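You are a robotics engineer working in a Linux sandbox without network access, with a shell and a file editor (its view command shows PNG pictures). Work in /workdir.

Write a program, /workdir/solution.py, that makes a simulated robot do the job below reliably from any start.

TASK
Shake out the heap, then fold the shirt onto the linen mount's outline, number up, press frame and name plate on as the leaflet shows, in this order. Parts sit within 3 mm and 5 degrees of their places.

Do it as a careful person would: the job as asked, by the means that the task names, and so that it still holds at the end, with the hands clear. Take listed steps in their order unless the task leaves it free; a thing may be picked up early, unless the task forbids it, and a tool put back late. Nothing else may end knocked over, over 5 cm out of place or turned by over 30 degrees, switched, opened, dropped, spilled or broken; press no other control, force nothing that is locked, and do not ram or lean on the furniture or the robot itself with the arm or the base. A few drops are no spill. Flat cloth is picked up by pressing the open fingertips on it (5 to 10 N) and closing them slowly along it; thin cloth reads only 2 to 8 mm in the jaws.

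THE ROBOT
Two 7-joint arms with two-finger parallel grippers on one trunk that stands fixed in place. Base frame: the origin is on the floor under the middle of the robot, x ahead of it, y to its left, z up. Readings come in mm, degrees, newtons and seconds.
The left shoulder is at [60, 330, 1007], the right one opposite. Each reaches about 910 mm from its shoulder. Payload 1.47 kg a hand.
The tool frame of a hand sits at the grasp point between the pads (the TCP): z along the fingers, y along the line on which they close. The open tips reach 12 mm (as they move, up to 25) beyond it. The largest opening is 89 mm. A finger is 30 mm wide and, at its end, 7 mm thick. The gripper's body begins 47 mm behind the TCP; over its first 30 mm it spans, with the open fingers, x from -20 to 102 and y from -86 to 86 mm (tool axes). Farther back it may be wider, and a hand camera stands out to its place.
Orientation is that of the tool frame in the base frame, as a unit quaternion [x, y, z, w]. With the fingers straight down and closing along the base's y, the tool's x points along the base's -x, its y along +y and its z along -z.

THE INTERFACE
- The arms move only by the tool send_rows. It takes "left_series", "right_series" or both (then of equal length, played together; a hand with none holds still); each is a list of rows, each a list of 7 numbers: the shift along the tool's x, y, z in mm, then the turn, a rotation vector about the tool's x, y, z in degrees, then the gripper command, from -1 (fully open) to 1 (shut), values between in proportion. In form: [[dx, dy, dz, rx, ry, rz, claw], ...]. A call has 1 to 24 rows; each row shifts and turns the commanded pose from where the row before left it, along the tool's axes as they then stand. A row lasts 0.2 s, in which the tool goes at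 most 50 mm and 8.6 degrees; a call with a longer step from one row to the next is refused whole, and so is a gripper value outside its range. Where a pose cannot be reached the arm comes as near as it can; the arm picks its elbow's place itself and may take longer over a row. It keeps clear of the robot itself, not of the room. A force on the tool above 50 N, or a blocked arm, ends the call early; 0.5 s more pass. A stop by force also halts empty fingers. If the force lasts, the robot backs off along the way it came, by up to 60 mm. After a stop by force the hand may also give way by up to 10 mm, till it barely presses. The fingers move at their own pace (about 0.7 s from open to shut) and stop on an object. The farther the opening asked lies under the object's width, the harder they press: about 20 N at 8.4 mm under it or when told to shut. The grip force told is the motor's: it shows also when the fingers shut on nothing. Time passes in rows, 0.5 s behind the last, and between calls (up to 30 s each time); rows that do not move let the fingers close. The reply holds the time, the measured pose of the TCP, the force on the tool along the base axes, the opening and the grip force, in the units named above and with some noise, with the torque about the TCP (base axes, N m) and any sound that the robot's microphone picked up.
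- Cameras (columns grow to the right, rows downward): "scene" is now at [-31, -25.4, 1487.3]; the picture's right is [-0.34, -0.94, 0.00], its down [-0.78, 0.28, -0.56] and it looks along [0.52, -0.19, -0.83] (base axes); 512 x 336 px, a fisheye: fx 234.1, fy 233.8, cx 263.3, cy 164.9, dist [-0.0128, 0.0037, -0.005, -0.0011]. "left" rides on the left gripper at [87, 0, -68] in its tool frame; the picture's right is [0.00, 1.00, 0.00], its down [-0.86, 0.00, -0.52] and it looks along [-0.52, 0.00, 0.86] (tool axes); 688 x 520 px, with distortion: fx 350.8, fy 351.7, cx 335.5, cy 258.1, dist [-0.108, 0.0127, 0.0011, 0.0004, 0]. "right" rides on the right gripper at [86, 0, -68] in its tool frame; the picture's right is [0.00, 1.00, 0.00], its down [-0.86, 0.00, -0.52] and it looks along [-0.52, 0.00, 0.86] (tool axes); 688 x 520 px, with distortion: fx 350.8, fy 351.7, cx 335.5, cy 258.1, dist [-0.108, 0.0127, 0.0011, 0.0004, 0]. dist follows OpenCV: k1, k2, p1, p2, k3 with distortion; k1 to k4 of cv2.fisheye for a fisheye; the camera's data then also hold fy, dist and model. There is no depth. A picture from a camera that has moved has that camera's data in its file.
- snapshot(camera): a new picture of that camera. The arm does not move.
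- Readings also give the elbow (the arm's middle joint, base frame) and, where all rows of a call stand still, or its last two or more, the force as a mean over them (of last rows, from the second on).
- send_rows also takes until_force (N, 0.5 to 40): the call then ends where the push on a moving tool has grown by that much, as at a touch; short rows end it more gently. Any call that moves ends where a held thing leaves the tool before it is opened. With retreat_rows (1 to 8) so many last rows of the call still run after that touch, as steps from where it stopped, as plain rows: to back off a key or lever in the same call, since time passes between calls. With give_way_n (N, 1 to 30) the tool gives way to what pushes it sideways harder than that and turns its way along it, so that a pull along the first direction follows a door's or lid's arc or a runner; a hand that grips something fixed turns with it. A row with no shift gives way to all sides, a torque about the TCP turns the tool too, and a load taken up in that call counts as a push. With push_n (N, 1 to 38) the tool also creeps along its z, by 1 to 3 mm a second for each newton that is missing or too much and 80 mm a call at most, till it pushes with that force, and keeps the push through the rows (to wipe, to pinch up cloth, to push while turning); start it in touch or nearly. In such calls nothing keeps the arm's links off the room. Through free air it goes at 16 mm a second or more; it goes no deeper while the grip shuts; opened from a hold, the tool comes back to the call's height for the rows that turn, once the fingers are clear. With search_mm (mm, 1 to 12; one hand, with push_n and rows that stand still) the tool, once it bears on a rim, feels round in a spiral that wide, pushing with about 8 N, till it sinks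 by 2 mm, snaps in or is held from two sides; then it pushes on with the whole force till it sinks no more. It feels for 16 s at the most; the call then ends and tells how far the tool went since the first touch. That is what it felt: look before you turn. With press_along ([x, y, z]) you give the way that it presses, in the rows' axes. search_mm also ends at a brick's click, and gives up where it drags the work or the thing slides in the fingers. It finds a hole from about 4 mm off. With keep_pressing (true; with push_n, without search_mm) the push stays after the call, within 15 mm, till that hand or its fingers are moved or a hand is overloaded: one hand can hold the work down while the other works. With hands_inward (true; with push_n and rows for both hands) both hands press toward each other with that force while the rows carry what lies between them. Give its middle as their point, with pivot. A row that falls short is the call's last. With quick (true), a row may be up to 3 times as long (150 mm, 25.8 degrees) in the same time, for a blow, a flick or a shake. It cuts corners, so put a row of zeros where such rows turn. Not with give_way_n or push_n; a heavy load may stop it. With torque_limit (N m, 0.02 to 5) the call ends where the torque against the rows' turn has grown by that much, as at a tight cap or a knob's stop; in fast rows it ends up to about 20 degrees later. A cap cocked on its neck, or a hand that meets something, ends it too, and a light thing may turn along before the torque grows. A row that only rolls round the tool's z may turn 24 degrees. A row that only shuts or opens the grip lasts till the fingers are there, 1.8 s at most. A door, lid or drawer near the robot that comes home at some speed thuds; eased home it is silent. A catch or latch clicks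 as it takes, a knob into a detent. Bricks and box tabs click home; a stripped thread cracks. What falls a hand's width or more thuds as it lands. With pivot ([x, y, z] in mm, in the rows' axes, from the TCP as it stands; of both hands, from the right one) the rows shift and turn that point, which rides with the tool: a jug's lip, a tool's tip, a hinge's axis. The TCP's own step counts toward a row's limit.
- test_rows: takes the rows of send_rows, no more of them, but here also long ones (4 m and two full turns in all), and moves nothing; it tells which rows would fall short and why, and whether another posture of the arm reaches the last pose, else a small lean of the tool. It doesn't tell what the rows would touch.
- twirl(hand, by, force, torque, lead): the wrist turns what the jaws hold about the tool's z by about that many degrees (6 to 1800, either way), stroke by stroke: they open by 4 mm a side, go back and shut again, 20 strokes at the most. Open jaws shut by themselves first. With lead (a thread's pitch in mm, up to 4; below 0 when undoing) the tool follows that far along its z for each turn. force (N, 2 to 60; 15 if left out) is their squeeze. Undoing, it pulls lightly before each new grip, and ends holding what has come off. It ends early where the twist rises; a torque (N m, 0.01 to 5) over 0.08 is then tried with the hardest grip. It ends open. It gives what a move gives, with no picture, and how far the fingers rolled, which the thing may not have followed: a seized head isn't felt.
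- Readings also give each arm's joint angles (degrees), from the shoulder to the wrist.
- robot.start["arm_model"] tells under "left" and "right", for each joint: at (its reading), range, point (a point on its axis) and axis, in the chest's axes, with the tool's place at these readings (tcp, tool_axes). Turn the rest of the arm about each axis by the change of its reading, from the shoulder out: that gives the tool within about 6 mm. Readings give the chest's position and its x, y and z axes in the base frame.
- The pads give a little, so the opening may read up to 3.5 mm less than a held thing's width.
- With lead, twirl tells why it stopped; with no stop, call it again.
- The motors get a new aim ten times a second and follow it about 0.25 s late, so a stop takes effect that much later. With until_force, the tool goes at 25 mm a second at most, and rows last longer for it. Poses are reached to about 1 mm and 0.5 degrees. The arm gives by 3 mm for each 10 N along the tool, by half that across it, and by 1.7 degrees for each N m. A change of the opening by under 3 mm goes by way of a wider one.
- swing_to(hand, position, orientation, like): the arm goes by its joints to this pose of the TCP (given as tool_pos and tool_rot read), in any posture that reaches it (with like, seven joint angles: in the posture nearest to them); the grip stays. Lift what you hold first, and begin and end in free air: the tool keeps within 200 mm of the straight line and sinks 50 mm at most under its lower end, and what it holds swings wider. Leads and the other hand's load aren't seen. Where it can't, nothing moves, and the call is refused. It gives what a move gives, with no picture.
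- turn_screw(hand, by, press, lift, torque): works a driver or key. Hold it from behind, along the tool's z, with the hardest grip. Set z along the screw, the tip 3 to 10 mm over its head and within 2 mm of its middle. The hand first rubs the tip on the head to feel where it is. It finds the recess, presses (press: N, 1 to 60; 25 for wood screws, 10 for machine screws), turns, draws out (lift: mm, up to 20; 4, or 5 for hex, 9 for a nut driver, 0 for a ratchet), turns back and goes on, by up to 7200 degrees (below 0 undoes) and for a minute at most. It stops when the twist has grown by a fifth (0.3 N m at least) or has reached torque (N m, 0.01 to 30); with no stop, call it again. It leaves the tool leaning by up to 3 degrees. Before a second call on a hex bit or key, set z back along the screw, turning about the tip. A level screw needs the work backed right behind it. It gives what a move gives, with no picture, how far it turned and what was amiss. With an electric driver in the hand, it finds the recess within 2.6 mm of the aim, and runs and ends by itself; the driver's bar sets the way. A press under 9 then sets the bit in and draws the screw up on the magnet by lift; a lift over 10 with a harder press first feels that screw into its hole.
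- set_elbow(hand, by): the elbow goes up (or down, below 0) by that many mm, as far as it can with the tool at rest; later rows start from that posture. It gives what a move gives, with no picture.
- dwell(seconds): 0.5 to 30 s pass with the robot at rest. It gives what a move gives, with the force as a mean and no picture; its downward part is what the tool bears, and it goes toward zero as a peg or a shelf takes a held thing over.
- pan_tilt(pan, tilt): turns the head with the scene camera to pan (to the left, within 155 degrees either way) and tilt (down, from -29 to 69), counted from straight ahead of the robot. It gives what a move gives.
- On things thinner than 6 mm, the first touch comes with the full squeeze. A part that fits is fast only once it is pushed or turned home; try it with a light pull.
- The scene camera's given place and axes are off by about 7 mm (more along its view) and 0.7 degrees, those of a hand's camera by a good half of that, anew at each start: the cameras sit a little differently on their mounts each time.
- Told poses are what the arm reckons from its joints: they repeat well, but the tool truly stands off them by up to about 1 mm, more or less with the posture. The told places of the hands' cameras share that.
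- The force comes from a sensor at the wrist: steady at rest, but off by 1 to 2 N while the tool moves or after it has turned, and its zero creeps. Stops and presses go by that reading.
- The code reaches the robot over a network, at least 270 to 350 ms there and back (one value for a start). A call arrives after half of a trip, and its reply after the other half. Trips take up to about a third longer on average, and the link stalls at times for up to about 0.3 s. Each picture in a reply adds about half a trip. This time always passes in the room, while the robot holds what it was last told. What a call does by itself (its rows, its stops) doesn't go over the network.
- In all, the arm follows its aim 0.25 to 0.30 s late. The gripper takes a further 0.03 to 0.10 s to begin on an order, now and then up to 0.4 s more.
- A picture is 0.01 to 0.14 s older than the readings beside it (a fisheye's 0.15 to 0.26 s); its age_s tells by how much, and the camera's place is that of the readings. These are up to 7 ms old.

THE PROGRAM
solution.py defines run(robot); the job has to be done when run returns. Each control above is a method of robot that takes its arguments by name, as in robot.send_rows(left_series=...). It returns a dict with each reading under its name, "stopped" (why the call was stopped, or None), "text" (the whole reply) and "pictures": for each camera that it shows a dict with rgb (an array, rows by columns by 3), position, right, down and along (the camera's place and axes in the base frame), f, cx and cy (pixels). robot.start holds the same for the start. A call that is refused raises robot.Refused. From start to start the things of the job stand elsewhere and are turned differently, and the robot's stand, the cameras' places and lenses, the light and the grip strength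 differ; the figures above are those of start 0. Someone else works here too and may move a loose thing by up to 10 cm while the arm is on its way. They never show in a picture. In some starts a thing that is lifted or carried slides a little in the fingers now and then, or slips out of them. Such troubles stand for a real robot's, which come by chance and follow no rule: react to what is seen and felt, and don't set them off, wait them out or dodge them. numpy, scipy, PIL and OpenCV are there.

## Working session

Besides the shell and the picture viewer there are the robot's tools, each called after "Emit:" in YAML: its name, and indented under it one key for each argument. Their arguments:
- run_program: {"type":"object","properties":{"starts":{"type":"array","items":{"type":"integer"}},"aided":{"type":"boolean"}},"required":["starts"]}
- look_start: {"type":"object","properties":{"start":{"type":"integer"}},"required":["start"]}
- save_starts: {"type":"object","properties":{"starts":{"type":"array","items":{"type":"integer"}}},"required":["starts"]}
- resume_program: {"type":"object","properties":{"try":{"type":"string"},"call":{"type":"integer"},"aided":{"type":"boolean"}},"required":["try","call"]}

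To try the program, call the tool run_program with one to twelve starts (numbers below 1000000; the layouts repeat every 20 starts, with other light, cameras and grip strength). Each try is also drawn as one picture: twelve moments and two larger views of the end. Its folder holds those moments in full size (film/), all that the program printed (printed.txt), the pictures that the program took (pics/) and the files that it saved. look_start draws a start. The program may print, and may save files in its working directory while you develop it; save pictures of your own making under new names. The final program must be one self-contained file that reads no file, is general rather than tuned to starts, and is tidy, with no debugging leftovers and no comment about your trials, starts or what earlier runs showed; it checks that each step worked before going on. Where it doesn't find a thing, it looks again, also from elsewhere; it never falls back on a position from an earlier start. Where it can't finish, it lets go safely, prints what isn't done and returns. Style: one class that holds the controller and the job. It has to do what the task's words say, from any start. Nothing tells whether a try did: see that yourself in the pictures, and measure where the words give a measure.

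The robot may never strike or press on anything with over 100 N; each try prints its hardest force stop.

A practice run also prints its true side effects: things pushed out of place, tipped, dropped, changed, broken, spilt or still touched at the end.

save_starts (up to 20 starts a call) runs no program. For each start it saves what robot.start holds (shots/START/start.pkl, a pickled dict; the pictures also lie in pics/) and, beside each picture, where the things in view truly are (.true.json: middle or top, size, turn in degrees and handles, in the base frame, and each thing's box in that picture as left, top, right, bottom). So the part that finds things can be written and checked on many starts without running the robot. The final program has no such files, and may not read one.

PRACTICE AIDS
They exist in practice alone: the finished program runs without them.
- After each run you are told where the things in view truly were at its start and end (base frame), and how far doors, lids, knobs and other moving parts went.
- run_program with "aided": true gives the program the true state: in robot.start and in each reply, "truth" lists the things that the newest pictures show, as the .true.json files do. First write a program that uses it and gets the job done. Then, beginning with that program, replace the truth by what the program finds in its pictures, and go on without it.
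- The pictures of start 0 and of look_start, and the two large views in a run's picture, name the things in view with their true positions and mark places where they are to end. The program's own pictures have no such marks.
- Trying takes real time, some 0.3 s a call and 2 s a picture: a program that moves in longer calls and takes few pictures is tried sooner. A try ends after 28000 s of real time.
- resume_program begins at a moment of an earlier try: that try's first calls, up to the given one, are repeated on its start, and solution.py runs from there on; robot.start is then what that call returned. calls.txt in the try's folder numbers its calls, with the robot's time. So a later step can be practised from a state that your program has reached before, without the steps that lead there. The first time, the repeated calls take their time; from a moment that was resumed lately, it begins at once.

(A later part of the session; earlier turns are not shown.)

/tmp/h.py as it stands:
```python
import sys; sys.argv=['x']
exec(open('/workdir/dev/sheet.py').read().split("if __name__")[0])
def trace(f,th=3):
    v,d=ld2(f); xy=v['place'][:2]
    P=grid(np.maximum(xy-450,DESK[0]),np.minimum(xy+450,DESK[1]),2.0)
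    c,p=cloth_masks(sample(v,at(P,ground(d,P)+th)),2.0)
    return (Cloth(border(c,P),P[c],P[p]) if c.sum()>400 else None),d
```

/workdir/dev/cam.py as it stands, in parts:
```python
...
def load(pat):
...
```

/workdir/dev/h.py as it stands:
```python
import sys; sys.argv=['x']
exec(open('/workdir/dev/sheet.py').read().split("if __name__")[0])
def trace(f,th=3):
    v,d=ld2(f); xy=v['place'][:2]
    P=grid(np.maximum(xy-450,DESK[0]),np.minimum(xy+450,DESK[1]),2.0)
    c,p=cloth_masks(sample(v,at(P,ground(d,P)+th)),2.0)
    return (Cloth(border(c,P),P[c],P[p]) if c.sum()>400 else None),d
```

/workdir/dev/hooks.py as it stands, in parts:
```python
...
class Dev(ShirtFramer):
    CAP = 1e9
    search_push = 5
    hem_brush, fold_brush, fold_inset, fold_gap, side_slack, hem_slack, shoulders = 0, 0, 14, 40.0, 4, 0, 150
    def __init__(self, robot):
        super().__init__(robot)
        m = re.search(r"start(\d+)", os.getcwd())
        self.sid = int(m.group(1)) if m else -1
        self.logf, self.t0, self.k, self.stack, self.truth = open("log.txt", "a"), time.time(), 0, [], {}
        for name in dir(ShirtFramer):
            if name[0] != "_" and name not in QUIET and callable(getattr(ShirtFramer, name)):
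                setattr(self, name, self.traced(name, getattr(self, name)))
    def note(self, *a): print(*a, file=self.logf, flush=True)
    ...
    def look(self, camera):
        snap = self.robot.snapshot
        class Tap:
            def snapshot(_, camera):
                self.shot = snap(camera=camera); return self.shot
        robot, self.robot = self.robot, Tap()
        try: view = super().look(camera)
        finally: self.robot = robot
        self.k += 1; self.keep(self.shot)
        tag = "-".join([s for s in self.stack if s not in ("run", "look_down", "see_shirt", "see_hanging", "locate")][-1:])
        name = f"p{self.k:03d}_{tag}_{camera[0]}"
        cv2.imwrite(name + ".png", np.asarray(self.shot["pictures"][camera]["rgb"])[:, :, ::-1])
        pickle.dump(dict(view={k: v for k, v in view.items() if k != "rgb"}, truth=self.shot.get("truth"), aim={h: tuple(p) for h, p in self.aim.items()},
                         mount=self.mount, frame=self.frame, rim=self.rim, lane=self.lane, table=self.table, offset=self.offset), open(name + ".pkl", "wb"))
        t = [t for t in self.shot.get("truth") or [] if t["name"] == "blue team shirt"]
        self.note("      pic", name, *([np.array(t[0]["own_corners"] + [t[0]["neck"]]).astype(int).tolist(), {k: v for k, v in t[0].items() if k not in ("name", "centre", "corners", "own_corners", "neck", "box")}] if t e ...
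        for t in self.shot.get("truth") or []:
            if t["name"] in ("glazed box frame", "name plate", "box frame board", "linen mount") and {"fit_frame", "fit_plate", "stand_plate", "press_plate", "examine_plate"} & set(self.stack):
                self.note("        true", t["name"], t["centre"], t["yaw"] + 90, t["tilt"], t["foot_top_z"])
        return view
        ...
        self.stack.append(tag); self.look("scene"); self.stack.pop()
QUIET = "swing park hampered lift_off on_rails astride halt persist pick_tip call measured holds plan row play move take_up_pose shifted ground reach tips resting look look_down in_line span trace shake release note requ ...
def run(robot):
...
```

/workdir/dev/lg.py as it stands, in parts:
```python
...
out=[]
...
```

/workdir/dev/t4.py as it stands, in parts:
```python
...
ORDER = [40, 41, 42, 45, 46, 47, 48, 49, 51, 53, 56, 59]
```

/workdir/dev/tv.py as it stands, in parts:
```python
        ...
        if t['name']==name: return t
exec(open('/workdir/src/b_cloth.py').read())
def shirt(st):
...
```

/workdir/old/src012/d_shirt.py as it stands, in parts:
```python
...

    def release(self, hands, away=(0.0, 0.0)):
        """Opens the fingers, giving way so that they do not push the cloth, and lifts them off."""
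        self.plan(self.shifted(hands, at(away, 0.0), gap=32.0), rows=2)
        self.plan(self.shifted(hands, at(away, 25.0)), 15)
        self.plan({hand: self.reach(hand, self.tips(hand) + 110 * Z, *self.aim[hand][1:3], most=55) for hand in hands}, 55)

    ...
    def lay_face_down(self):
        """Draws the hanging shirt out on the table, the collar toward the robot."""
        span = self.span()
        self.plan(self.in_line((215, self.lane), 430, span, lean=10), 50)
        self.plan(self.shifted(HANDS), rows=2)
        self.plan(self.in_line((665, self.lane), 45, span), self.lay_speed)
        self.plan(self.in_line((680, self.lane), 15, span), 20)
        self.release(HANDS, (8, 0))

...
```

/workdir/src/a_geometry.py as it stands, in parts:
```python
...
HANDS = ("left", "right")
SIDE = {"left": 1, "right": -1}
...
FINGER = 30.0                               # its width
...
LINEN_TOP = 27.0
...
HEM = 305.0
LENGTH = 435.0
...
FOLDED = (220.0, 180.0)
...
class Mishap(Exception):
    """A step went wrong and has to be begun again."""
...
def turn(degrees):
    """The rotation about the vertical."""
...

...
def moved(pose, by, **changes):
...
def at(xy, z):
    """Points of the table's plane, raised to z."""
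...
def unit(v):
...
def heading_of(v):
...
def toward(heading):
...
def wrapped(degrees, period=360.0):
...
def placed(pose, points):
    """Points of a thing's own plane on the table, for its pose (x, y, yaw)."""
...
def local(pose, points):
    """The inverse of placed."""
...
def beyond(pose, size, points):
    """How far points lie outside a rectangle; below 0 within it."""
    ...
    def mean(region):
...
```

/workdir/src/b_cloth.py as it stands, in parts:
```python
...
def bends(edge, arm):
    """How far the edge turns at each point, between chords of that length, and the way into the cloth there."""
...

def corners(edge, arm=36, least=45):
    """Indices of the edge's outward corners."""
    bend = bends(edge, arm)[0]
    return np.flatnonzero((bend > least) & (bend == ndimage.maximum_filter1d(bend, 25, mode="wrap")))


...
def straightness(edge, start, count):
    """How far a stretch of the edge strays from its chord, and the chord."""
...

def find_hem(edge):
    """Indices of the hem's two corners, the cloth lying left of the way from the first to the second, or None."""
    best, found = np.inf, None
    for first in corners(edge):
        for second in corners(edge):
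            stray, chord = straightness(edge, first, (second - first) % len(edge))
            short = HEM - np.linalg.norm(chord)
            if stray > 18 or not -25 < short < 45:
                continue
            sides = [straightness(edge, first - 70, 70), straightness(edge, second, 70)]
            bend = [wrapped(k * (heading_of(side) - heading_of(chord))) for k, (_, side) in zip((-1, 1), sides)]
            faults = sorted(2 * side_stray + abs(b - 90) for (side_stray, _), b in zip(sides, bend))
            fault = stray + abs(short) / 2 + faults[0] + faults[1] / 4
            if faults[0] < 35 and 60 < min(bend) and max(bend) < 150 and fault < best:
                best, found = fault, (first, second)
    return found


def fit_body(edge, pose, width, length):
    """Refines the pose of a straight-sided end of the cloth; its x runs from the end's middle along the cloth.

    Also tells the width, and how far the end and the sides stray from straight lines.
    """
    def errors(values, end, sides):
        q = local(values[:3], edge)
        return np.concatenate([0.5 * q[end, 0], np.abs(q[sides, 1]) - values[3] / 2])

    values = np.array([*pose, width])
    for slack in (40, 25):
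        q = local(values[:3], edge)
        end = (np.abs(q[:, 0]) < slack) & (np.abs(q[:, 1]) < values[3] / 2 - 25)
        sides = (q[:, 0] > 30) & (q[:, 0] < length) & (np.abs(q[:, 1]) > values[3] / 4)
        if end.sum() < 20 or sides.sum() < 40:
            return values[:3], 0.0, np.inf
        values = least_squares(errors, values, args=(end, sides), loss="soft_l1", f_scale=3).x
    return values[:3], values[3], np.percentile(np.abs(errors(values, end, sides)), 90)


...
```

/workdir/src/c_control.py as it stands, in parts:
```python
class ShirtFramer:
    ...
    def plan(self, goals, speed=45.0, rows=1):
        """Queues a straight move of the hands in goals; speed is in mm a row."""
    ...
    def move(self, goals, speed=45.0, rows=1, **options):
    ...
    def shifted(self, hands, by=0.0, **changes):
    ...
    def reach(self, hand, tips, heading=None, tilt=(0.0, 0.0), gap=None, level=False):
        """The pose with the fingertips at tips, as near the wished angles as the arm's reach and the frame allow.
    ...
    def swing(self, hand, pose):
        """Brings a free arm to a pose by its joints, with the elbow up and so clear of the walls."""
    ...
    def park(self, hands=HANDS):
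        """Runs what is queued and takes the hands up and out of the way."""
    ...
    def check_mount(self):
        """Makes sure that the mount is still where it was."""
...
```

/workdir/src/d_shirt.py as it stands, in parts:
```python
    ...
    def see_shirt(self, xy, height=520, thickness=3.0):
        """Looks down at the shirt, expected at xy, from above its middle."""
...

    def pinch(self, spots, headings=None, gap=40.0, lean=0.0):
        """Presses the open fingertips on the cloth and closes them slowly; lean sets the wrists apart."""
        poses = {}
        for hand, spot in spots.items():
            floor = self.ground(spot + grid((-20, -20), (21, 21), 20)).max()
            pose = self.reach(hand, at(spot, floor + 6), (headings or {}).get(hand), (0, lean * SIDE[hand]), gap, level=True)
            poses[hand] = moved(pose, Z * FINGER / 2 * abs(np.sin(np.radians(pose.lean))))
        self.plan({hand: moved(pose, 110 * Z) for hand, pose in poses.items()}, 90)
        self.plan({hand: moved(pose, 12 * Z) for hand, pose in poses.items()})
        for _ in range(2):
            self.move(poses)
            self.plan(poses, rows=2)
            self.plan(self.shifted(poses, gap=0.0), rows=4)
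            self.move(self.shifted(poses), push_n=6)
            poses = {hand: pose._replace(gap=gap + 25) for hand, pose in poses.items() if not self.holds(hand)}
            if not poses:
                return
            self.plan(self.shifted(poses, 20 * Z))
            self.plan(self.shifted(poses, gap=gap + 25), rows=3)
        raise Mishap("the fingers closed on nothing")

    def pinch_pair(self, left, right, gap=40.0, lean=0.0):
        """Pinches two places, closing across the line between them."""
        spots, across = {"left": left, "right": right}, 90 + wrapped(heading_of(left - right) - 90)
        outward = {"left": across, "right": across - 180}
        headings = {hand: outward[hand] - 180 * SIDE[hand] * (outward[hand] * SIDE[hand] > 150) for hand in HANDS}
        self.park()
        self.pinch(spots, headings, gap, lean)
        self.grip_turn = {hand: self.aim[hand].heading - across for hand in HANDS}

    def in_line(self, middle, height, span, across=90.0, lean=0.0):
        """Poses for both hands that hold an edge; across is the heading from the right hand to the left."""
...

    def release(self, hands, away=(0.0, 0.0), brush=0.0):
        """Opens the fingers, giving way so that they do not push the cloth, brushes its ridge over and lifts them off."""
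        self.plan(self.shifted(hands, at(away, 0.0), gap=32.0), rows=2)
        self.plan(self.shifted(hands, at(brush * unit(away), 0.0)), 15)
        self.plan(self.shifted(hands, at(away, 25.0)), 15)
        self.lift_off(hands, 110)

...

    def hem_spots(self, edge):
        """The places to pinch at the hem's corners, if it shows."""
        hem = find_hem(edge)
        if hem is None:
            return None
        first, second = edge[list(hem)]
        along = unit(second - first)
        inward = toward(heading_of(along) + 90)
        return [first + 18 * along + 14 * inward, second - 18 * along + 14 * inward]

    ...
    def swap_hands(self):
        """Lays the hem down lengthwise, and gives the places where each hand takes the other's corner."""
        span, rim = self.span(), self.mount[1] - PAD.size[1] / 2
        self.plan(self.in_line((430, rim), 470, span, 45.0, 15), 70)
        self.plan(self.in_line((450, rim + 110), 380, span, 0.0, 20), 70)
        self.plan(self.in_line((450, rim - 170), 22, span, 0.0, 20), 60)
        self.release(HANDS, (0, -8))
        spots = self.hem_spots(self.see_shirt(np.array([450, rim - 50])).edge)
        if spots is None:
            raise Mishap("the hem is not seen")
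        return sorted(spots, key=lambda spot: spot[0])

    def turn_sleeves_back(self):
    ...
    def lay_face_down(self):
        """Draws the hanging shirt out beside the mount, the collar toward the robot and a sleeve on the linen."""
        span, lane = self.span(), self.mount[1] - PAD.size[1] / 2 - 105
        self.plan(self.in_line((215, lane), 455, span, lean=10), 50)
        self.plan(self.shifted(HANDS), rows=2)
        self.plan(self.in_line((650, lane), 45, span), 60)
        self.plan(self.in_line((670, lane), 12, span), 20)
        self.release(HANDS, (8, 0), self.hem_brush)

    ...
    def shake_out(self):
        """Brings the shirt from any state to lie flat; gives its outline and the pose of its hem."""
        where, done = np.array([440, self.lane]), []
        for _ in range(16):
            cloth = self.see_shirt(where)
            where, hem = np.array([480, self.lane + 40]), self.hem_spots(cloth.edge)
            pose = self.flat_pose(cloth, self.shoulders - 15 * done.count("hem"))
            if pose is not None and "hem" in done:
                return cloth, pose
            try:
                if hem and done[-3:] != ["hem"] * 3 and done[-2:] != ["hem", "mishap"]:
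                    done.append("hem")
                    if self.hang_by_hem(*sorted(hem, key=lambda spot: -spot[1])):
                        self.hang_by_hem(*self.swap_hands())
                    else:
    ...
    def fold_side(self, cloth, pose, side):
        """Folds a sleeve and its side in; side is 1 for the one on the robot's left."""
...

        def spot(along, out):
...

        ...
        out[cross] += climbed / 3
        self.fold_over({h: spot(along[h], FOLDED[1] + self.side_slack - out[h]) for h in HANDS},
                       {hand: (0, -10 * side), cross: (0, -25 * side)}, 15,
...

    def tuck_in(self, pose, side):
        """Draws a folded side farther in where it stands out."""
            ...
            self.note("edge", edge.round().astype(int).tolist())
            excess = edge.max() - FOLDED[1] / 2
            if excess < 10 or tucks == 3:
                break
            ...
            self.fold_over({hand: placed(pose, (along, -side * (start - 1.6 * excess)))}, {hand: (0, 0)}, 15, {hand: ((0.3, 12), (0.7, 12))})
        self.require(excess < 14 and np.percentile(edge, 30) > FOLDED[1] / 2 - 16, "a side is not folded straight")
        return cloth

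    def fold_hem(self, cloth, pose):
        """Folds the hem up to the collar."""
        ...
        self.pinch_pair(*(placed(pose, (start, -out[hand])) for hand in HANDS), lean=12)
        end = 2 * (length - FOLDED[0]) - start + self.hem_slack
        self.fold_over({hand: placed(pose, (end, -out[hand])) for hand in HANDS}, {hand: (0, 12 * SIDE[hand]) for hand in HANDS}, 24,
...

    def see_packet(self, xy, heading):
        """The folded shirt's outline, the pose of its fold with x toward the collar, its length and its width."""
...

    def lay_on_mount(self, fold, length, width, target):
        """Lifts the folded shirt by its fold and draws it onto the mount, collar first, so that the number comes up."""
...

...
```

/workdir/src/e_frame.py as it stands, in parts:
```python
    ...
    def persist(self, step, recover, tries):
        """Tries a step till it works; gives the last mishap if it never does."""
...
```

```bash
cd /workdir; for s in 40 41 42 46 47 49 51 53 56 59; do echo $s; grep "^edge" runs/014_start$s/log.txt | python3 -c "
import sys
for l in sys.stdin: print('  ',eval(l[5:])[::3])"; done; python3 dev/lg.py 014 59 "> fold_side" 30 | sed -e 's/ q\[[^]]*\] el\[[^]]*\]//g' | cut -c1-200
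```

```text
40
   [88, 88, 89, 89, 89, 90, 88, 88, 88, 91, 89, 89, 89, 88]
   [94, 94, 94, 93, 95, 95, 94, 94, 96, 95, 95, 97, 99, 98]
41
   [86, 85, 86, 86, 85, 86, 87, 88, 88, 89, 89, 90, 89, 87]
   [93, 92, 91, 90, 89, 88, 88, 87, 86, 85, 86, 85, 85, 83]
42
   [88, 91, 94, 95, 95, 96, 95, 92, 90, 89, 90, 89, 89, 87]
   [87, 90, 89, 88, 87, 86, 86, 85, 84, 83, 84, 84, 84, 84]
46
   [90, 94, 97, 101, 105, 108, 108, 108, 108, 109, 109, 106, 102, 96]
   [92, 95, 97, 101, 101, 104, 104, 104, 102, 99, 94, 91, 90, 88]
   [94, 96, 99, 99, 101, 102, 100, 100, 100, 99, 97, 95, 92, 90]
   [94, 96, 99, 99, 99, 99, 100, 100, 100, 101, 98, 95, 93, 90]
   [90, 92, 91, 91, 91, 91, 89, 88, 88, 87, 89, 89, 89, 88]
47
   [88, 90, 91, 90, 89, 88, 87, 86, 85, 85, 84, 85, 84, 81]
   [92, 93, 94, 95, 95, 95, 95, 95, 94, 93, 92, 93, 89, 84]
49
   [89, 90, 91, 91, 93, 96, 96, 97, 97, 99, 100, 103, 103]
   [88, 90, 91, 92, 93, 94, 95, 94, 94, 94, 93, 92, 91]
   [92, 91, 88, 90, 91, 90, 90, 90, 88, 87, 85, 87, 90]
51
   [88, 91, 92, 91, 91, 91, 90, 88, 88, 87, 89, 89, 86, 84]
   [92, 92, 92, 91, 91, 94, 94, 94, 92, 93, 93, 91, 90, 86]
53
   [91, 93, 95, 95, 95, 94, 94, 94, 94, 92, 91, 89, 89, 87]
   [93, 93, 93, 93, 93, 94, 94, 94, 94, 93, 93, 91, 92, 83]
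56
   [90, 91, 91, 91, 91, 90, 90, 88, 88, 87, 87, 87, 87, 86]
   [96, 94, 93, 93, 93, 93, 92, 90, 88, 88, 87, 87, 85, 82]
59
   [87, 89, 88, 88, 89, 89, 88, 88, 87, 85, 84, 84, 85, 85]
   [89, 91, 90, 90, 89, 89, 91, 90, 90, 89, 89, 88, 88, 89]
 > fold_side(Cloth(A=1392,print=0),[706.7,-93.4,179.1],-1) 
 #92 swing_to 0 {hand:right} t=243.1 | r [400,-479,1120] h-0 l-18 r0 e[-18.3,-362.1,-48.6] F[0.1,-0.3,-0.1] g88.8/0
 > pinch({left:[384.5,-266.8]},{left:0}) 
 #93 12 q t=246.3 | l [385,-269,772] h0 l0 r0 e[0.7,-2.3,1.9] F[0.2,0,0.2] g39.7/0
 #94 7 {push_n:6} t=250 | l [387,-266,768] h0 l0 r0 e[2.1,0.7,-2] F[0.9,2.1,5.3] g5.1/28
 > pinch({right:[670.4,-232.4]},{right:0}) 
 #95 16 q t=254.1 | l [384,-234,806] h0 l0 r35 e[-1.2,-0.2,-4.5] F[0.7,0.2,-0.6] g4.8/28 | r [671,-233,769] h0 l0 r0 e[0.9,-0.5,-1.2] F[0,-0.1,0.2] g39.7/0
 #96 7 {push_n:6} t=257.5 | r [672,-231,769] h0 l0 r0 e[1.4,1.7,-1.8] F[-0.6,0.9,6.5] g4.8/28
 > fold_over({left:[387.3,-93.6],right:[672,-137.2]},{right:(0,10),left:(0,25)},15,{right:((0.1,18),(0.4,32),(0.8,22)),left:((0.2,35),(0.5,42),(0.8,22))}) 
 > tuck_in([706.7,-93.4,179.1],-1) 
 > see_shirt([489.2,-89.9]) {thickness:7}
 #97 17 q t=262.1 | l [387,-73,912] h0 l0 r25 e[-0.1,0.7,-0.2] F[0.1,0.5,-0.9] g31.7/0 | r [672,-123,908] h0 l0 r10 e[-0.2,-0.4,-6] F[0.1,-0.6,0.2] g32.3/0
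 #98 swing_to 0 {hand:left} t=264.9 | l [400,322,1120] h0 l0 r25 e[12.2,394.9,207.9] F[-0.1,-0.1,-0.2] g31.7/0
 #99 2 t=266.1 | l [400,322,1120] h90 l0 r0 e[0.5,0.1,0.1] F[0.1,0.3,-0.5] g88.8/0
 #100 swing_to 0 {hand:right} t=268.4 | r [400,-479,1120] h0 l0 r10 e[-272.2,-355.8,205.9] F[-0.1,-0.3,-0.4] g32.3/0
 #101 2 t=269.6 | r [400,-479,1120] h-90 l0 r0 e[0,0,0.1] F[0.2,0,-0.2] g88.3/0
 #102 swing_to 0 {hand:right} t=272.1 | r [427,-89,1169] h-90 l0 r0 e[27,389.5,48.7] F[0.2,-0.2,-0.6] g88.3/0
pic p103_tuck_in_r
 < see_shirt = Cloth(A=1020,print=0)
edge [87,89,89,89,88,88,88,88,88,88,89,89,89,89,89,89,88,88,88,88,88,88,86,87,87,86,85,85,85,85,84,84,84,84,84,85,85,85,85,85]
 < tuck_in = Cloth(A=1020,print=0)
 > fold_side(Cloth(A=1020,print=0),[706.7,-93.4,179.1],1) 
 #104 swing_to 0 {hand:right} t=275.1 | r [400,-479,1120] h-0 l-18 r0 e[-27.5,-389.6,-48.3] F[0.2,-0.3,-0.3] g88.3/0
 > pinch({right:[395.1,79]},{right:0}) 
 #105 11 q t=278.2 | r [394,79,795] h0 l0 r0 e[-1.3,-0.4,-2.3] F[0,-0.5,0.4] g40.3/0
 #106 7 {push_n:6} t=281.4 | r [396,78,795] h0 l0 r0 e[1.3,-0.8,-2.9] F[-0.1,-2.2,5.5] g5.6/20
 > pinch({left:[674.8,41.2]},{left:0}) 
 #107 16 q t=285.5 | l [673,41,770] h0 l0 r0 e[-1.9,-0.6,-0.6] F[0.2,0.2,0.2] g40/0 | r [394,50,821] h-0 l0 r-35 e[-1.3,0.5,-2.9] F[0.7,-0.3,-0.5] g5.1/19
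 #108 7 {push_n:6} t=289.1 | l [676,39,768] h0 l0 r0 e[1.4,-2.2,-2.3] F[-1,-0.7,5.5] g4/28
 > fold_over({left:[673.5,-42.8],right:[392.6,-80.6]},{left:(0,-10),right:(0,-25)},15,{left:((0.1,18),(0.4,32),(0.8,22)),right:((0.2,35),(0.5,42),(0.8,22))}) 
```

```bash
cd /workdir; cat > dev/jumps.py <<'EOF'
import sys,glob,pickle,numpy as np,re
for dr in sorted(sum([glob.glob(f'/workdir/runs/{r}_start*') for r in sys.argv[1:]],[])):
    last={}; handled=set()
    for f in sorted(glob.glob(dr+'/p[0-9]*.pkl')):
        d=pickle.load(open(f,'rb'))
        if 'truth' not in d: continue
        n=f.split('/')[-1][:-4]
        for t in d['truth'] or []:
            k=t['name']; c=np.array(t['centre'][:2])
            if k in last and k not in handled and np.linalg.norm(c-last[k][0])>7: print(dr[14:],k,last[k][1],'->',n,(c-last[k][0]).tolist())
            last[k]=(c,n)
        if 'shake_out' in n or 'aside' in n or 'p0' not in n[:2] : handled.add('blue team shirt')
        if 'find_frame' in n: handled.add('glazed box frame')
        if 'examine' in n or 'see_plate' in n: handled.add('name plate')
EOF
python3 dev/jumps.py 012 013 014 015 016 | head -60
```

```text
013_start0 blue team shirt p059__r -> p066_find_frame_r [276.0, 358.0]
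013_start0 box frame board p114_see_plate_r -> p126_find_plate_l [9.0, 40.0]
013_start1 blue team shirt p024__r -> p031_find_frame_r [277.0, 357.0]
013_start1 box frame board p078_see_plate_r -> p090_find_plate_l [8.0, 65.0]
013_start11 blue team shirt p022__r -> p029_find_frame_r [313.0, 375.0]
013_start11 box frame board p053_see_plate_r -> p065_find_plate_l [12.0, 98.0]
013_start13 blue team shirt p026__r -> p033_find_frame_r [277.0, 353.0]
013_start16 blue team shirt p061__l -> p074_find_frame_r [317.0, 376.0]
013_start19 blue team shirt p024__r -> p031_find_frame_r [316.0, 375.0]
013_start2 blue team shirt p058__r -> p065_find_frame_r [319.0, 371.0]
013_start2 box frame board p115_see_plate_r -> p127_find_plate_l [3.0, 53.0]
013_start2 linen mount p161_see_plate_l -> p167_see_plate_l [-7.0, -7.0]
013_start2 mounting pad p161_see_plate_l -> p167_see_plate_l [39.0, -3.0]
013_start2 linen mount p167_see_plate_l -> p176_see_plate_l [11.0, -2.0]
013_start36 blue team shirt p024__l -> p031_find_frame_r [318.0, 375.0]
013_start36 box frame board p058_see_plate_l -> p065_see_plate_l [0.0, 42.0]
013_start5 blue team shirt p061__r -> p068_find_frame_r [274.0, 357.0]
013_start6 blue team shirt p024__r -> p031_find_frame_r [316.0, 376.0]
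013_start7 blue team shirt p061__r -> p068_find_frame_r [278.0, 352.0]
013_start7 box frame board p092_see_plate_r -> p100_find_plate_r [7.0, 120.0]
013_start9 blue team shirt p058__r -> p065_find_frame_r [309.0, 382.0]
013_start9 box frame board p089_see_plate_r -> p101_find_plate_l [11.0, 88.0]
014_start42 linen mount p082_tuck_in_r -> p094_tuck_in_r [1.0, 12.0]
014_start42 mounting pad p082_tuck_in_r -> p094_tuck_in_r [1.0, 12.0]
015_start60 blue team shirt p026__r -> p035_find_frame_r [280.0, 359.0]
015_start61 blue team shirt p026__r -> p035_find_frame_r [278.0, 357.0]
015_start62 blue team shirt p026__r -> p035_find_frame_r [315.0, 376.0]
015_start63 blue team shirt p026__r -> p035_find_frame_r [275.0, 363.0]
015_start64 blue team shirt p028__r -> p037_find_frame_r [276.0, 356.0]
015_start65 blue team shirt p028__r -> p037_find_frame_r [278.0, 356.0]
015_start66 blue team shirt p028__r -> p037_find_frame_r [312.0, 365.0]
015_start67 blue team shirt p028__r -> p037_find_frame_r [276.0, 357.0]
015_start68 blue team shirt p028__r -> p037_find_frame_r [314.0, 374.0]
015_start69 blue team shirt p026__r -> p035_find_frame_r [314.0, 375.0]
015_start69 box frame board p095_examine_plate_r -> p109_find_plate_r [4.0, -13.0]
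015_start70 blue team shirt p026__r -> p035_find_frame_r [316.0, 376.0]
015_start71 blue team shirt p026__r -> p035_find_frame_r [312.0, 376.0]
016_start72 blue team shirt p028__r -> p037_find_frame_r [280.0, 354.0]
016_start73 blue team shirt p030__r -> p039_find_frame_r [280.0, 366.0]
016_start74 blue team shirt p028__r -> p037_find_frame_r [271.0, 375.0]
016_start75 blue team shirt p026__r -> p035_find_frame_r [274.0, 367.0]
016_start76 blue team shirt p028__l -> p037_find_frame_r [316.0, 378.0]
016_start77 blue team shirt p028__r -> p037_find_frame_r [293.0, 366.0]
016_start78 blue team shirt p026__r -> p035_find_frame_r [276.0, 355.0]
016_start79 blue team shirt p028__r -> p037_find_frame_r [319.0, 382.0]
016_start80 blue team shirt p026__r -> p035_find_frame_r [281.0, 369.0]
016_start81 blue team shirt p026__r -> p035_find_frame_r [277.0, 357.0]
016_start82 blue team shirt p026__r -> p035_find_frame_r [316.0, 380.0]
016_start83 blue team shirt p026__r -> p035_find_frame_r [277.0, 355.0]
```

```bash
cd /workdir; for s in 40 41 42 49 51 53 56 59; do grep -h "pic .*see_packet" runs/014_start$s/log.txt | sed -n 2p | cut -c7-260; done; python3 - <<'EOF'
import json,glob
f=sorted(glob.glob('/workdir/shots/0/pics/*.true.json'))
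print(json.dumps(json.load(open(f[0])))[:1500])
EOF
ls runs/014_start41/film | head -20; ls /workdir/*.md /workdir/notes* 2>/dev/null
```

```text
pic p139_see_packet_l [[463, 337, 773], [467, 216, 789], [427, 273, 799], [437, 265, 791], [481, 235, 773]] {'top_z': 810.0, 'lies_open': 0.28}
pic p133_see_packet_l [[480, 293, 777], [477, 207, 780], [384, 257, 781], [360, 190, 777], [456, 248, 780]] {'top_z': 803.0, 'lies_open': 0.25}
pic p121_see_packet_l [[456, 296, 777], [412, 218, 769], [360, 180, 785], [356, 286, 778], [450, 262, 771]] {'top_z': 807.0, 'lies_open': 0.23}
pic p160_see_packet_l [[454, 316, 793], [440, 207, 793], [394, 226, 800], [387, 245, 782], [456, 258, 780]] {'top_z': 809.0, 'lies_open': 0.27}
pic p132_see_packet_l [[478, 321, 782], [484, 193, 776], [398, 189, 781], [367, 238, 774], [466, 248, 772]] {'top_z': 803.0, 'lies_open': 0.27}
pic p134_see_packet_l [[483, 215, 780], [474, 83, 769], [378, 141, 778], [417, 136, 780], [473, 139, 773]] {'top_z': 805.0, 'lies_open': 0.28}
pic p134_see_packet_l [[462, 401, 776], [452, 310, 779], [365, 284, 778], [373, 340, 772], [453, 343, 778]] {'top_z': 806.0, 'lies_open': 0.24}
pic p141_see_packet_l [[467, 175, 777], [446, 109, 768], [367, 137, 790], [380, 141, 772], [452, 121, 784]] {'top_z': 812.0, 'lies_open': 0.23}
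{"time_s": 0.0, "things": [{"name": "blue team shirt", "centre": [399.0, -93.0, 770.0], "corners": [[291.0, -92.0, 751.0], [439.0, -207.0, 748.0], [495.0, -137.0, 742.0], [385.0, -5.0, 749.0]], "top_z": 838.0, "own_corners": [[329.0, -101.0, 742.0], [383.0, -95.0, 741.0], [435.0, -195.0, 741.0], [339.0, -18.0, 741.0]], "lies_open": 0.2, "neck": [484.0, -119.0, 744.0], "box": [119, -39, 330, 185]}, {"name": "glazed box frame", "centre": [412.0, -461.0, 787.0], "size": [252.0, 292.0, 72.0], "yaw": -92.0, "tilt": 0, "foot_top_z": [751.0, 823.0], "box": [-38, 18, 65, 276]}, {"name": "name plate", "centre": [238.0, -453.0, 757.0], "size": [66.0, 16.0, 12.0], "yaw": -92.0, "tilt": 0, "foot_top_z": [751.0, 763.0]}, {"name": "linen mount", "centre": [380.0, 249.0, 759.0], "size": [252.0, 292.0, 15.0], "yaw": -90.0, "tilt": 0, "foot_top_z": [752.0, 767.0], "box": [441, -36, 710, 217]}, {"name": "mounting pad", "centre": [380.0, 249.0, 749.0], "size": [272.0, 312.0, 18.0], "yaw": -90.0, "tilt": 0, "foot_top_z": [740.0, 758.0], "box": [429, -37, 710, 223]}, {"name": "box frame board", "centre": [381.0, -460.0, 748.0], "size": [255.0, 325.0, 17.0], "yaw": -92.0, "tilt": 0, "foot_top_z": [740.0, 757.0], "box": [-38, -3, 69, 233]}]}
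00_0s.png
01_26s.png
02_53s.png
03_88s.png
04_112s.png
05_136s.png
06_167s.png
07_213s.png
08_268s.png
09_362s.png
10_457s.png
11_542s.png
```

```bash
cd /workdir; ls runs/014_start41/ | grep -v "^p[0-9]"
```

```text
src/*.py + dev/hooks.py + dev/tN.pcalls.txt
film
film.png
log.txt
pics
printed.txt
solution.py
```

View /workdir/runs/014_start41/film.png

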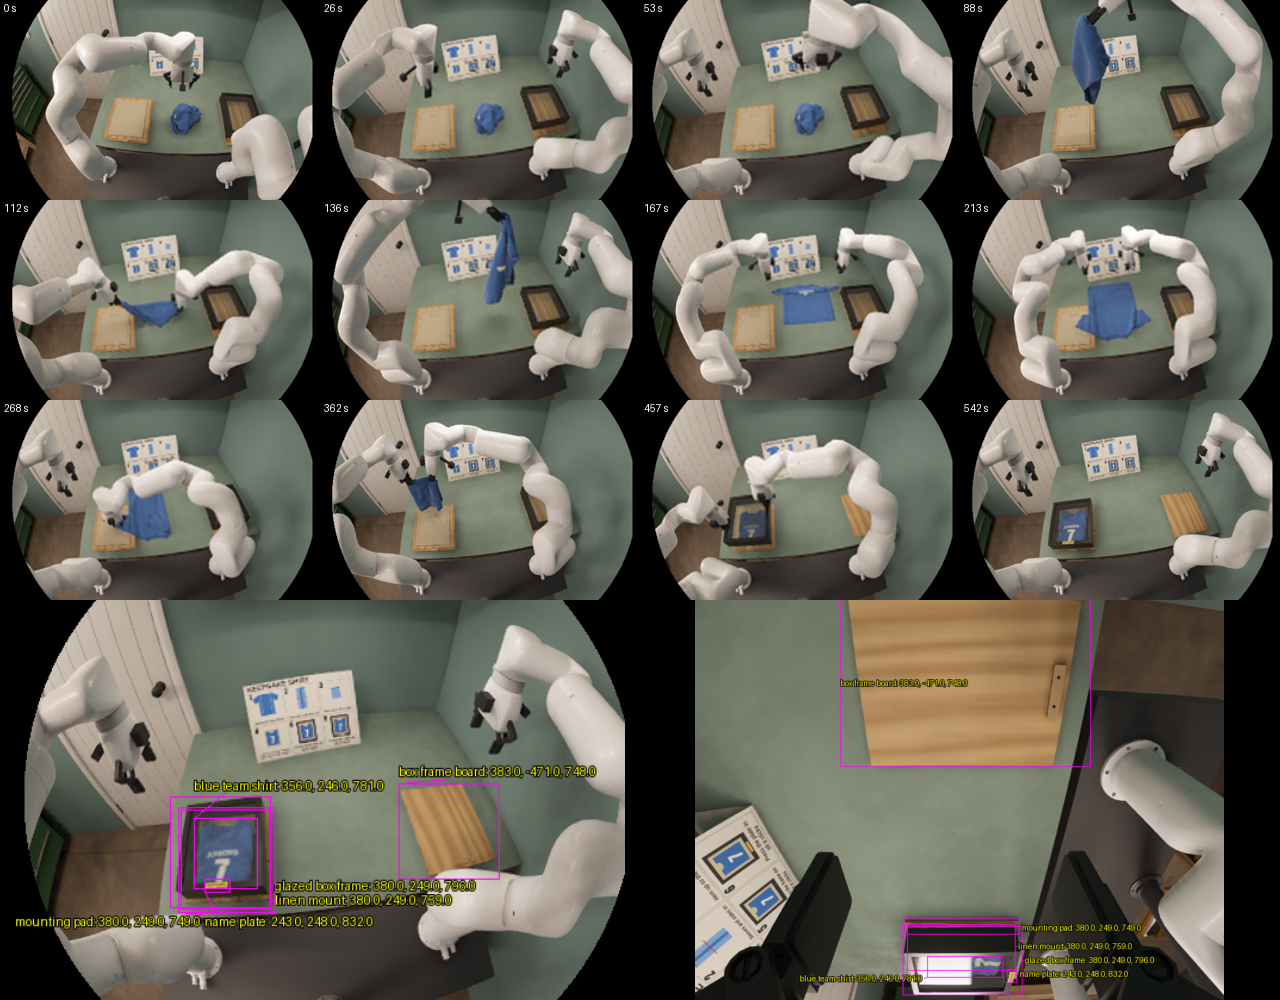

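```bash
cd /workdir; cat > /tmp/edit.py <<'EOF'
s=open('src/b_cloth.py').read()
a=s.index('def find_hem'); b=s.index('def fit_body')
s=s[:a]+'''def find_hem(edge, heading=None):
    """Indices of the hem's two corners, the cloth lying left of the way from the first to the second, or None.

    Where that way's heading is known, a less tidy hem will do.
    """
    best, found = 65 if heading is None else 110, None
    for first in corners(edge):
        for second in corners(edge):
            stray, chord = straightness(edge, first, (second - first) % len(edge))
            short = HEM - np.linalg.norm(chord)
            if not -28 < short < 60 or (heading is not None and abs(wrapped(heading_of(chord) - heading)) > 30):
                continue
            sides = [straightness(edge, first - 70, 70), straightness(edge, second, 70)]
            bend = [wrapped(k * (heading_of(side) - heading_of(chord))) for k, (_, side) in zip((-1, 1), sides)]
            faults = sorted(2 * side_stray + abs(b - 90) for (side_stray, _), b in zip(sides, bend))
            fault = stray + max(short / 2, -short) + faults[0] + faults[1] / 2
            if fault < best:
                best, found = fault, (first, second)
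    return found


'''+s[b:]
s=s.replace("def corners(edge, arm=36, least=45):","def corners(edge):").replace("bend = bends(edge, arm)[0]\n    return np.flatnonzero((bend > least)","bend = bends(edge, 36)[0]\n    return np.flatnonzero((bend > 38)")
open('src/b_cloth.py','w').write(s)

s=open('src/d_shirt.py').read()
s=s.replace('''    def hem_spots(self, edge):''','''    def hem_spots(self, edge, heading=None):''').replace("hem = find_hem(edge)\n","hem = find_hem(edge, heading)\n")
s=s.replace('''        spots = self.hem_spots(self.see_shirt(np.array([450, rim - 50])).edge)
        if spots is None:
            raise Mishap("the hem is not seen")
        return sorted(spots, key=lambda spot: spot[0])
''','''        return self.found(self.hem_spots(self.see_shirt(np.array([450, rim - 50])).edge, 0.0), "the hem is not seen")
''')
s=s.replace('''    def pinch(self, spots''','''    def touching(self, hand, spot, floor, heading, gap, lean=0.0):
        """The pose with the fingertips level and their lowest corners at that height."""
        pose = self.reach(hand, at(spot, floor), heading, (0, lean * SIDE[hand]), gap, level=True)
        return moved(pose, Z * FINGER / 2 * abs(np.sin(np.radians(pose.lean))))

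    def pinch(self, spots''')
s=s.replace('''            pose = self.reach(hand, at(spot, floor + 6), (headings or {}).get(hand), (0, lean * SIDE[hand]), gap, level=True)
            poses[hand] = moved(pose, Z * FINGER / 2 * abs(np.sin(np.radians(pose.lean))))
''','''            poses[hand] = self.touching(hand, spot, floor + 6, (headings or {}).get(hand), gap, lean)
''')
s=s.replace("def pinch_pair(self, left, right, gap=40.0, lean=0.0):","def pinch_pair(self, left, right, lean=0.0):").replace("self.pinch(spots, headings, gap, lean)","self.pinch(spots, headings, lean=lean)")
s=s.replace('''    def release(self, hands, away=(0.0, 0.0), brush=0.0):
        """Opens the fingers, giving way so that they do not push the cloth, brushes its ridge over and lifts them off."""''','''    def release(self, hands, away=(0.0, 0.0)):
        """Opens the fingers, giving way so that they do not push the cloth, and lifts them off."""''')
s=s.replace("        self.plan(self.shifted(hands, at(brush * unit(away), 0.0)), 15)\n","        self.plan(self.shifted(hands))\n")
s=s.replace("self.release(HANDS, (8, 0), self.hem_brush)","self.release(HANDS, (8, 0))").replace("self.shoulders - 15","150 - 15")
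s=s.replace("FOLDED[1] + self.side_slack - out[h]","self.strip + 4 - out[h]")
s=s.replace("excess = edge.max() - FOLDED[1] / 2\n            if excess < 10","excess = edge.max() - self.strip / 2\n            if excess < 12").replace("excess < 14 and np.percentile(edge, 30) > FOLDED[1] / 2 - 16","excess < 18 and np.percentile(edge, 30) > self.strip / 2 - 16")
s=s.replace(" + self.hem_slack","")
a=s.index('    def lay_on_mount')
s=s[:a]+'''    def lay_on_mount(self, fold, length, width):
        """Lifts the folded shirt by its fold and draws it onto the mount, collar first, so that the number comes up."""
        span, hang, inset = width - 54, length - 25, 14
        self.pinch_pair(*(placed(fold, (inset, -SIDE[hand] * span / 2)) for hand in HANDS), lean=12)
        across = 90 + wrapped(fold[2], 180)
        for along, rise in ((0.15, 0.35), (0.5, 0.78), (0.85, 1.05)):
            self.plan(self.in_line(placed(fold, (inset + along * hang, 0)), rise * hang, span, across, 12), 35)
        self.plan(self.in_line(placed(fold, (length - 20, 0)), LINEN_TOP + hang + 45, span, across, 12), 35)
        across, touch = 90 + self.mount[2], length / 2 + 23
        self.plan(self.in_line(placed(self.mount, (touch, 0)), LINEN_TOP + hang + 45, span, across, 12), 35)
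        self.move(self.shifted(HANDS), rows=3)
        for along, rise in ((0.03, 1.05), (0.2, 0.85), (0.6, 0.5), (0.92, 0.17)):
            self.plan(self.in_line(placed(self.mount, (touch - along * hang, 0)), LINEN_TOP + rise * hang, span, across, 12), 30)
        self.plan(self.in_line(placed(self.mount, (28 - length / 2, 0)), LINEN_TOP + 12, span, across, 12), 15)
        self.release(HANDS, -5 * toward(self.mount[2]))

    def pat_in(self, edge):
        """Pushes edges that stand out beyond the outline in, with the flat of the fingers; tells whether any did."""
        q = local(self.mount, edge)
        over = np.abs(q) - np.add(FOLDED, (8, 0)) / 2
        needed = over.max() > 7
        while over.max() > 7:
            k, axis = np.unravel_index(over.argmax(), over.shape)
            along = np.abs(q[:, 1 - axis] - q[k, 1 - axis])
            outward = np.sign(q[k, axis]) * np.eye(2)[axis]
            stretch = (along < 28) & (q @ outward > abs(q[k, axis]) - 5)
            spot = q[stretch].mean(0) * np.eye(2)[1 - axis] + abs(q[k, axis]) * outward
            start, end = (self.touching("left", placed(self.mount, spot + out * outward), self.table + LINEN_TOP + 1.5,
                                        self.mount[2] - 90 * (axis == 0), 0.0) for out in (17, 2 - over[k, axis]))
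            if self.aim["left"].place[2] > self.table + 200:
                self.park(["right"])
                self.swing("left", moved(start, 130 * Z))
            self.plan({"left": moved(start, 55 * Z)})
            self.plan({"left": start}, 20)
            self.plan({"left": start})
            self.plan({"left": end}, 10)
            self.plan({"left": moved(end, at(turn(self.mount[2])[:2, :2] @ outward * 8, 0.0))})
            self.plan(self.shifted(["left"], 55 * Z), 30)
            over[(along < 42) & (q @ outward > 0), axis] = 0
        return needed

    def fold_shirt(self):
        """Shakes the shirt out, folds it as the leaflet shows and turns it over onto the mount."""
        cloth, pose = self.shake_out()
        for side in (-1, 1):
            self.fold_side(cloth, pose, side)
            cloth = self.tuck_in(pose, side)
        self.fold_hem(cloth, pose)
        fold, length, width = self.see_packet(placed(pose, (0.75 * LENGTH, 0)), pose[2])[1:]
        self.require(abs(length - FOLDED[0]) < 22 and -32 < width - FOLDED[1] < 20, "the folded shirt has not the outline's size")
        self.check_mount()
        self.lay_on_mount(fold, length, width)

    def mount_shirt(self):
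        """Folds the shirt onto the mount, pats it into the outline and checks it."""
        self.fold_shirt()
        for pats in range(4):
            cloth, fold, length, width = self.see_packet(self.mount[:2], self.mount[2])
            self.require(len(cloth.print) > 150 and beyond(self.mount, FOLDED, cloth.edge).max() < 45, "the fold came apart")
            if pats == 3 or not self.pat_in(cloth.edge):
                break
        q = local(self.mount, cloth.edge)
        sides = np.abs([q.min(0), q.max(0)]) - np.array(FOLDED) / 2
        self.note("FINAL sides", sides.round().tolist(), "size", round(length), round(width), "yaw", round(fold[2] - self.mount[2], 1), "print", local(self.mount, cloth.print).mean(0).round())
        self.require(sides.max() < 14 and sides.min() > -22 and np.abs(sides.sum(0)).max() < 22 and width > FOLDED[1] - 24
                     and abs(local(self.mount, cloth.print)[:, 1].mean()) < 22, "the shirt does not lie neatly in the outline")
'''
open('src/d_shirt.py','w').write(s)

s=open('dev/hooks.py').read()
s=s.replace("    search_push = 5\n","").replace("    hem_brush, fold_brush, fold_inset, fold_gap, side_slack, hem_slack, shoulders = 0, 0, 14, 40.0, 4, 0, 150\n","    strip = 168\n")
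s=s.replace('"press_plate", "examine_plate"}','"pick_plate"}').replace("found feel_down","found feel_down touching push_down")
open('dev/hooks.py','w').write(s)
open('dev/t4.py','w').write('''ORDER = list(range(84, 96))
class Trial(Dev):
    CAP = 4400
    def require(self, fact, complaint):
        if not fact:
            self.note("REQUIRE FAILED", complaint)
            if not any(w in complaint for w in ("neatly", "outline's size", "folded straight")): raise Mishap(complaint)
    def run(self):
        k = ORDER.index(self.sid) if self.sid in ORDER else 0
        self.strip = (170, 164)[k % 2]
        self.note("VARIANT", self.strip)
        self.note(self.persist(self.survey, self.halt, 3))
        m = self.persist(self.mount_shirt, self.put_cloth_down, 1)
        if m and time.time() - self.t0 < 2800:
            self.note("AGAIN", m); m = self.persist(self.mount_shirt, self.put_cloth_down, 1)
        print("shirt", m); self.note("RESULT", m)
        if m: return
        for step in (self.fit_frame, self.fit_plate):
            m = self.persist(step, self.set_down, 5)
            print(step.__name__, m); self.note("RESULT", m)
            if m: break
''')
EOF
python3 /tmp/edit.py; cat > /tmp/h5.py <<'EOF'
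exec(open('/workdir/dev/h.py').read())
from collections import Counter
C=Counter()
for f,c,s in pickle.load(open('/tmp/hems.pkl','rb')):
    edge=c[0]; sw='swap' in f; h=find_hem(edge,0.0 if sw else None)
    if h is None: C[sw,'none']+=1; sw and print('none',f); continue
    P=edge[list(h)]; e=min(np.linalg.norm(P-s[:2,:2],axis=1).max(),np.linalg.norm(P-s[1::-1,:2],axis=1).max())
    C[sw,e<35]+=1
    if e>=35: print(f,round(e))
print(C)
EOF
python3 /tmp/h5.py; dev/build.sh dev/t4.py; sed -n 70,140p dev/mock.py
```

```text
Counter({(False, 'none'): 80, (False, np.True_): 67, (True, np.True_): 20})
1483 solution.py
        c = s.cloth; after = s.tips(); s.t += n * 0.01
        if c.held: c.awake = 6
        if c.awake:
            c.awake -= 1
            for k in range(n): c.step({h: before[h] + (after[h] - before[h]) * (k + 1) / n for h in H}, s.ground)
    def send_rows(s, left_series=None, right_series=None, quick=False, until_force=None, push_n=None, **kw):
        ser = {h: v for h, v in (('left', left_series), ('right', right_series)) if v}; json.dumps([ser, kw]); text = ''; c = s.cloth
        A = np.array(list(ser.values())); k = 3 if quick else 1
        assert A.shape[1] <= 24 and np.linalg.norm(A[..., :3], axis=-1).max() <= 50 * k and np.linalg.norm(A[..., 3:6], axis=-1).max() <= 8.6 * k and not (quick and push_n), A
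        if push_n:
            for h in ser:
                p, R = s.pose[h]; t = s.tips()[h]; s.pose[h] = p + R[:, 2] * (t[2] - s.ground(t[:2]) - 3) / -R[2, 2], R
        stopped = None
        for i in range(A.shape[1]):
            before = s.tips()
            for h, rows in ser.items():
                p, R = s.pose[h]; r = np.array(rows[i]); s.pose[h] = p, R = p + R @ r[:3], R @ Rot.from_rotvec(r[3:6], degrees=True).as_matrix(); gap = (1 - r[6]) * 44.5; t = s.tips()[h]
                if gap < 1 and s.gap[h] >= 1:
                    d = np.linalg.norm(c.p - t, axis=1); idx = np.argsort(d)[:(d < 24).sum()]
                    if len(idx): c.held[h] = (idx, (c.p[idx] - t) * 0.6)
                if gap > 10: c.held.pop(h, None)
                s.gap[h] = gap
                s.q[h], e, a = s.kin[h].ik(p, R, s.q[h], iters=19, rest=np.array([10, -20, 0, 110, 0, 90, 0.]))
                if e > 4 or a > 2: text += f'\nWARN {h} row {i} ik {e:.0f} {a:.0f}'
                span = np.linalg.norm(p - 250 * R[:, 2] - S.SHOULDER[h])
                if not 225 < span < 722: text += f'\nWARN {h} row {i} span {span:.0f}'
                body = np.vstack([p + S.BODY @ R.T, t]); 
                if (body[:, 2] < s.ground(body[:, :2]) - 1).any(): text += f'\nWARN {h} row {i} hits'
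            chains = [np.array([p + R @ q for q in ((0, 0, -60), (60, 0, -75), (0, 45, -65), (0, -45, -65), (0, 0, -150), (0, 0, -250))]) for p, R in s.pose.values()]
            d = np.linalg.norm(chains[0][:, None] - chains[1][None], axis=2).min()
            if d < 100: text += f'\nWARN row {i} hands {d:.0f}'
            s.settle(before)
            if until_force:
                t = s.tips()
                if len(c.held) == 2 and np.linalg.norm(t['left'] - t['right']) > c.D[c.held['left'][0][0], c.held['right'][0][0]] + 10 or any(t[h][2] < s.ground(t[h][:2]) + 1 for h in ser):
                    stopped = 'the force on the tool changed by as much as was asked'; break
        for k in range(4): s.settle(s.tips())
        if 'WARN' in text: print(round(s.t), text.replace('\n', '|')[:200])
        return s.reply(stopped, text)
    def snapshot(s, camera):
        if camera == 'scene': pic = dict(s.scene)
        else:
            p, R = s.pose[camera]; pic = dict(s.start['pictures'][camera], position=p + R @ S.CAMERA, right=R[:, 1], down=R @ [-0.857, 0, -0.515], along=R @ [-0.515, 0, 0.857])
        v = dict(pic, place=np.array(pic['position']), axes=np.array([pic['right'], pic['down'], pic['along']])); im = np.zeros_like(pic['rgb']); im[:] = (120, 140, 120)
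        def fill(P, col):
            if ((P - v['place']) @ v['axes'][2] > 30).all():
                q = S.project(v, P)
                if np.ptp(q, axis=0).max() < 900: cv2.fillPoly(im, [np.clip(q * 16, -1e6, 1e6).astype(np.int32)], col, cv2.LINE_AA, 4)
        def rect(pose, size, z, col):
            C = np.array([(1, 1), (1, -1), (-1, -1), (-1, 1)]) * size / 2
            fill(S.at(S.placed(pose, [a + (b - a) * t for a, b in zip(C, np.roll(C, -1, 0)) for t in np.arange(0, 1, .1)]), z), col)
        rect(s.mount, S.PAD.size, 758., (200, 150, 95)); rect(s.mount, S.MOUNT.size, 767., (190, 170, 135)); rect(s.mount, np.add((226,186), 1), 767., (120, 105, 85)); rect(s.mount, np.add((226,186), -3), 767., (190, 170, 135))
        for z in np.linspace(751, 823, 12): rect(s.frame, S.FRAME.size, z, (52, 42, 44))
        rect(s.frame, np.add(S.FRAME.size, -50), 812., (150, 115, 75))
        c = s.cloth; P = c.p[c.T]; mid = P.mean(1); n = np.cross(P[:, 1] - P[:, 0], P[:, 2] - P[:, 0]); n /= np.linalg.norm(n, axis=1, keepdims=True) + 1e-9; uv = c.uv[c.T].mean(1)
        front = ((v['place'] - mid) * n).sum(1) * c.face > 0; low = mid[:, 2] < s.ground(mid[:, :2]) + 8
        for k in np.argsort(np.where(low, c.layer[c.T].mean(1) - 1e5, -np.linalg.norm(mid - v['place'], axis=1))):
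            white = front[k] and 260 < uv[k, 0] < 330 and abs(uv[k, 1]) < 25
            fill(P[k], (220, 220, 220) if white else tuple(np.array((70, 95, 145.)) * (0.75 + 0.2 * abs(n[k, 2]) + 0.12 * front[k])))
        s.t += 0.4
        return dict(pictures={camera: dict(pic, rgb=im)}, truth=s.truth(), clock=s.t)
if __name__ == '__main__':
    sid = int(sys.argv[1]); d = f'/tmp/mock/m_start{sid}'; os.system(f'rm -rf {d}; mkdir -p {d}'); os.chdir(d)
    S.run(Robot(sid, sys.argv[2]))
```

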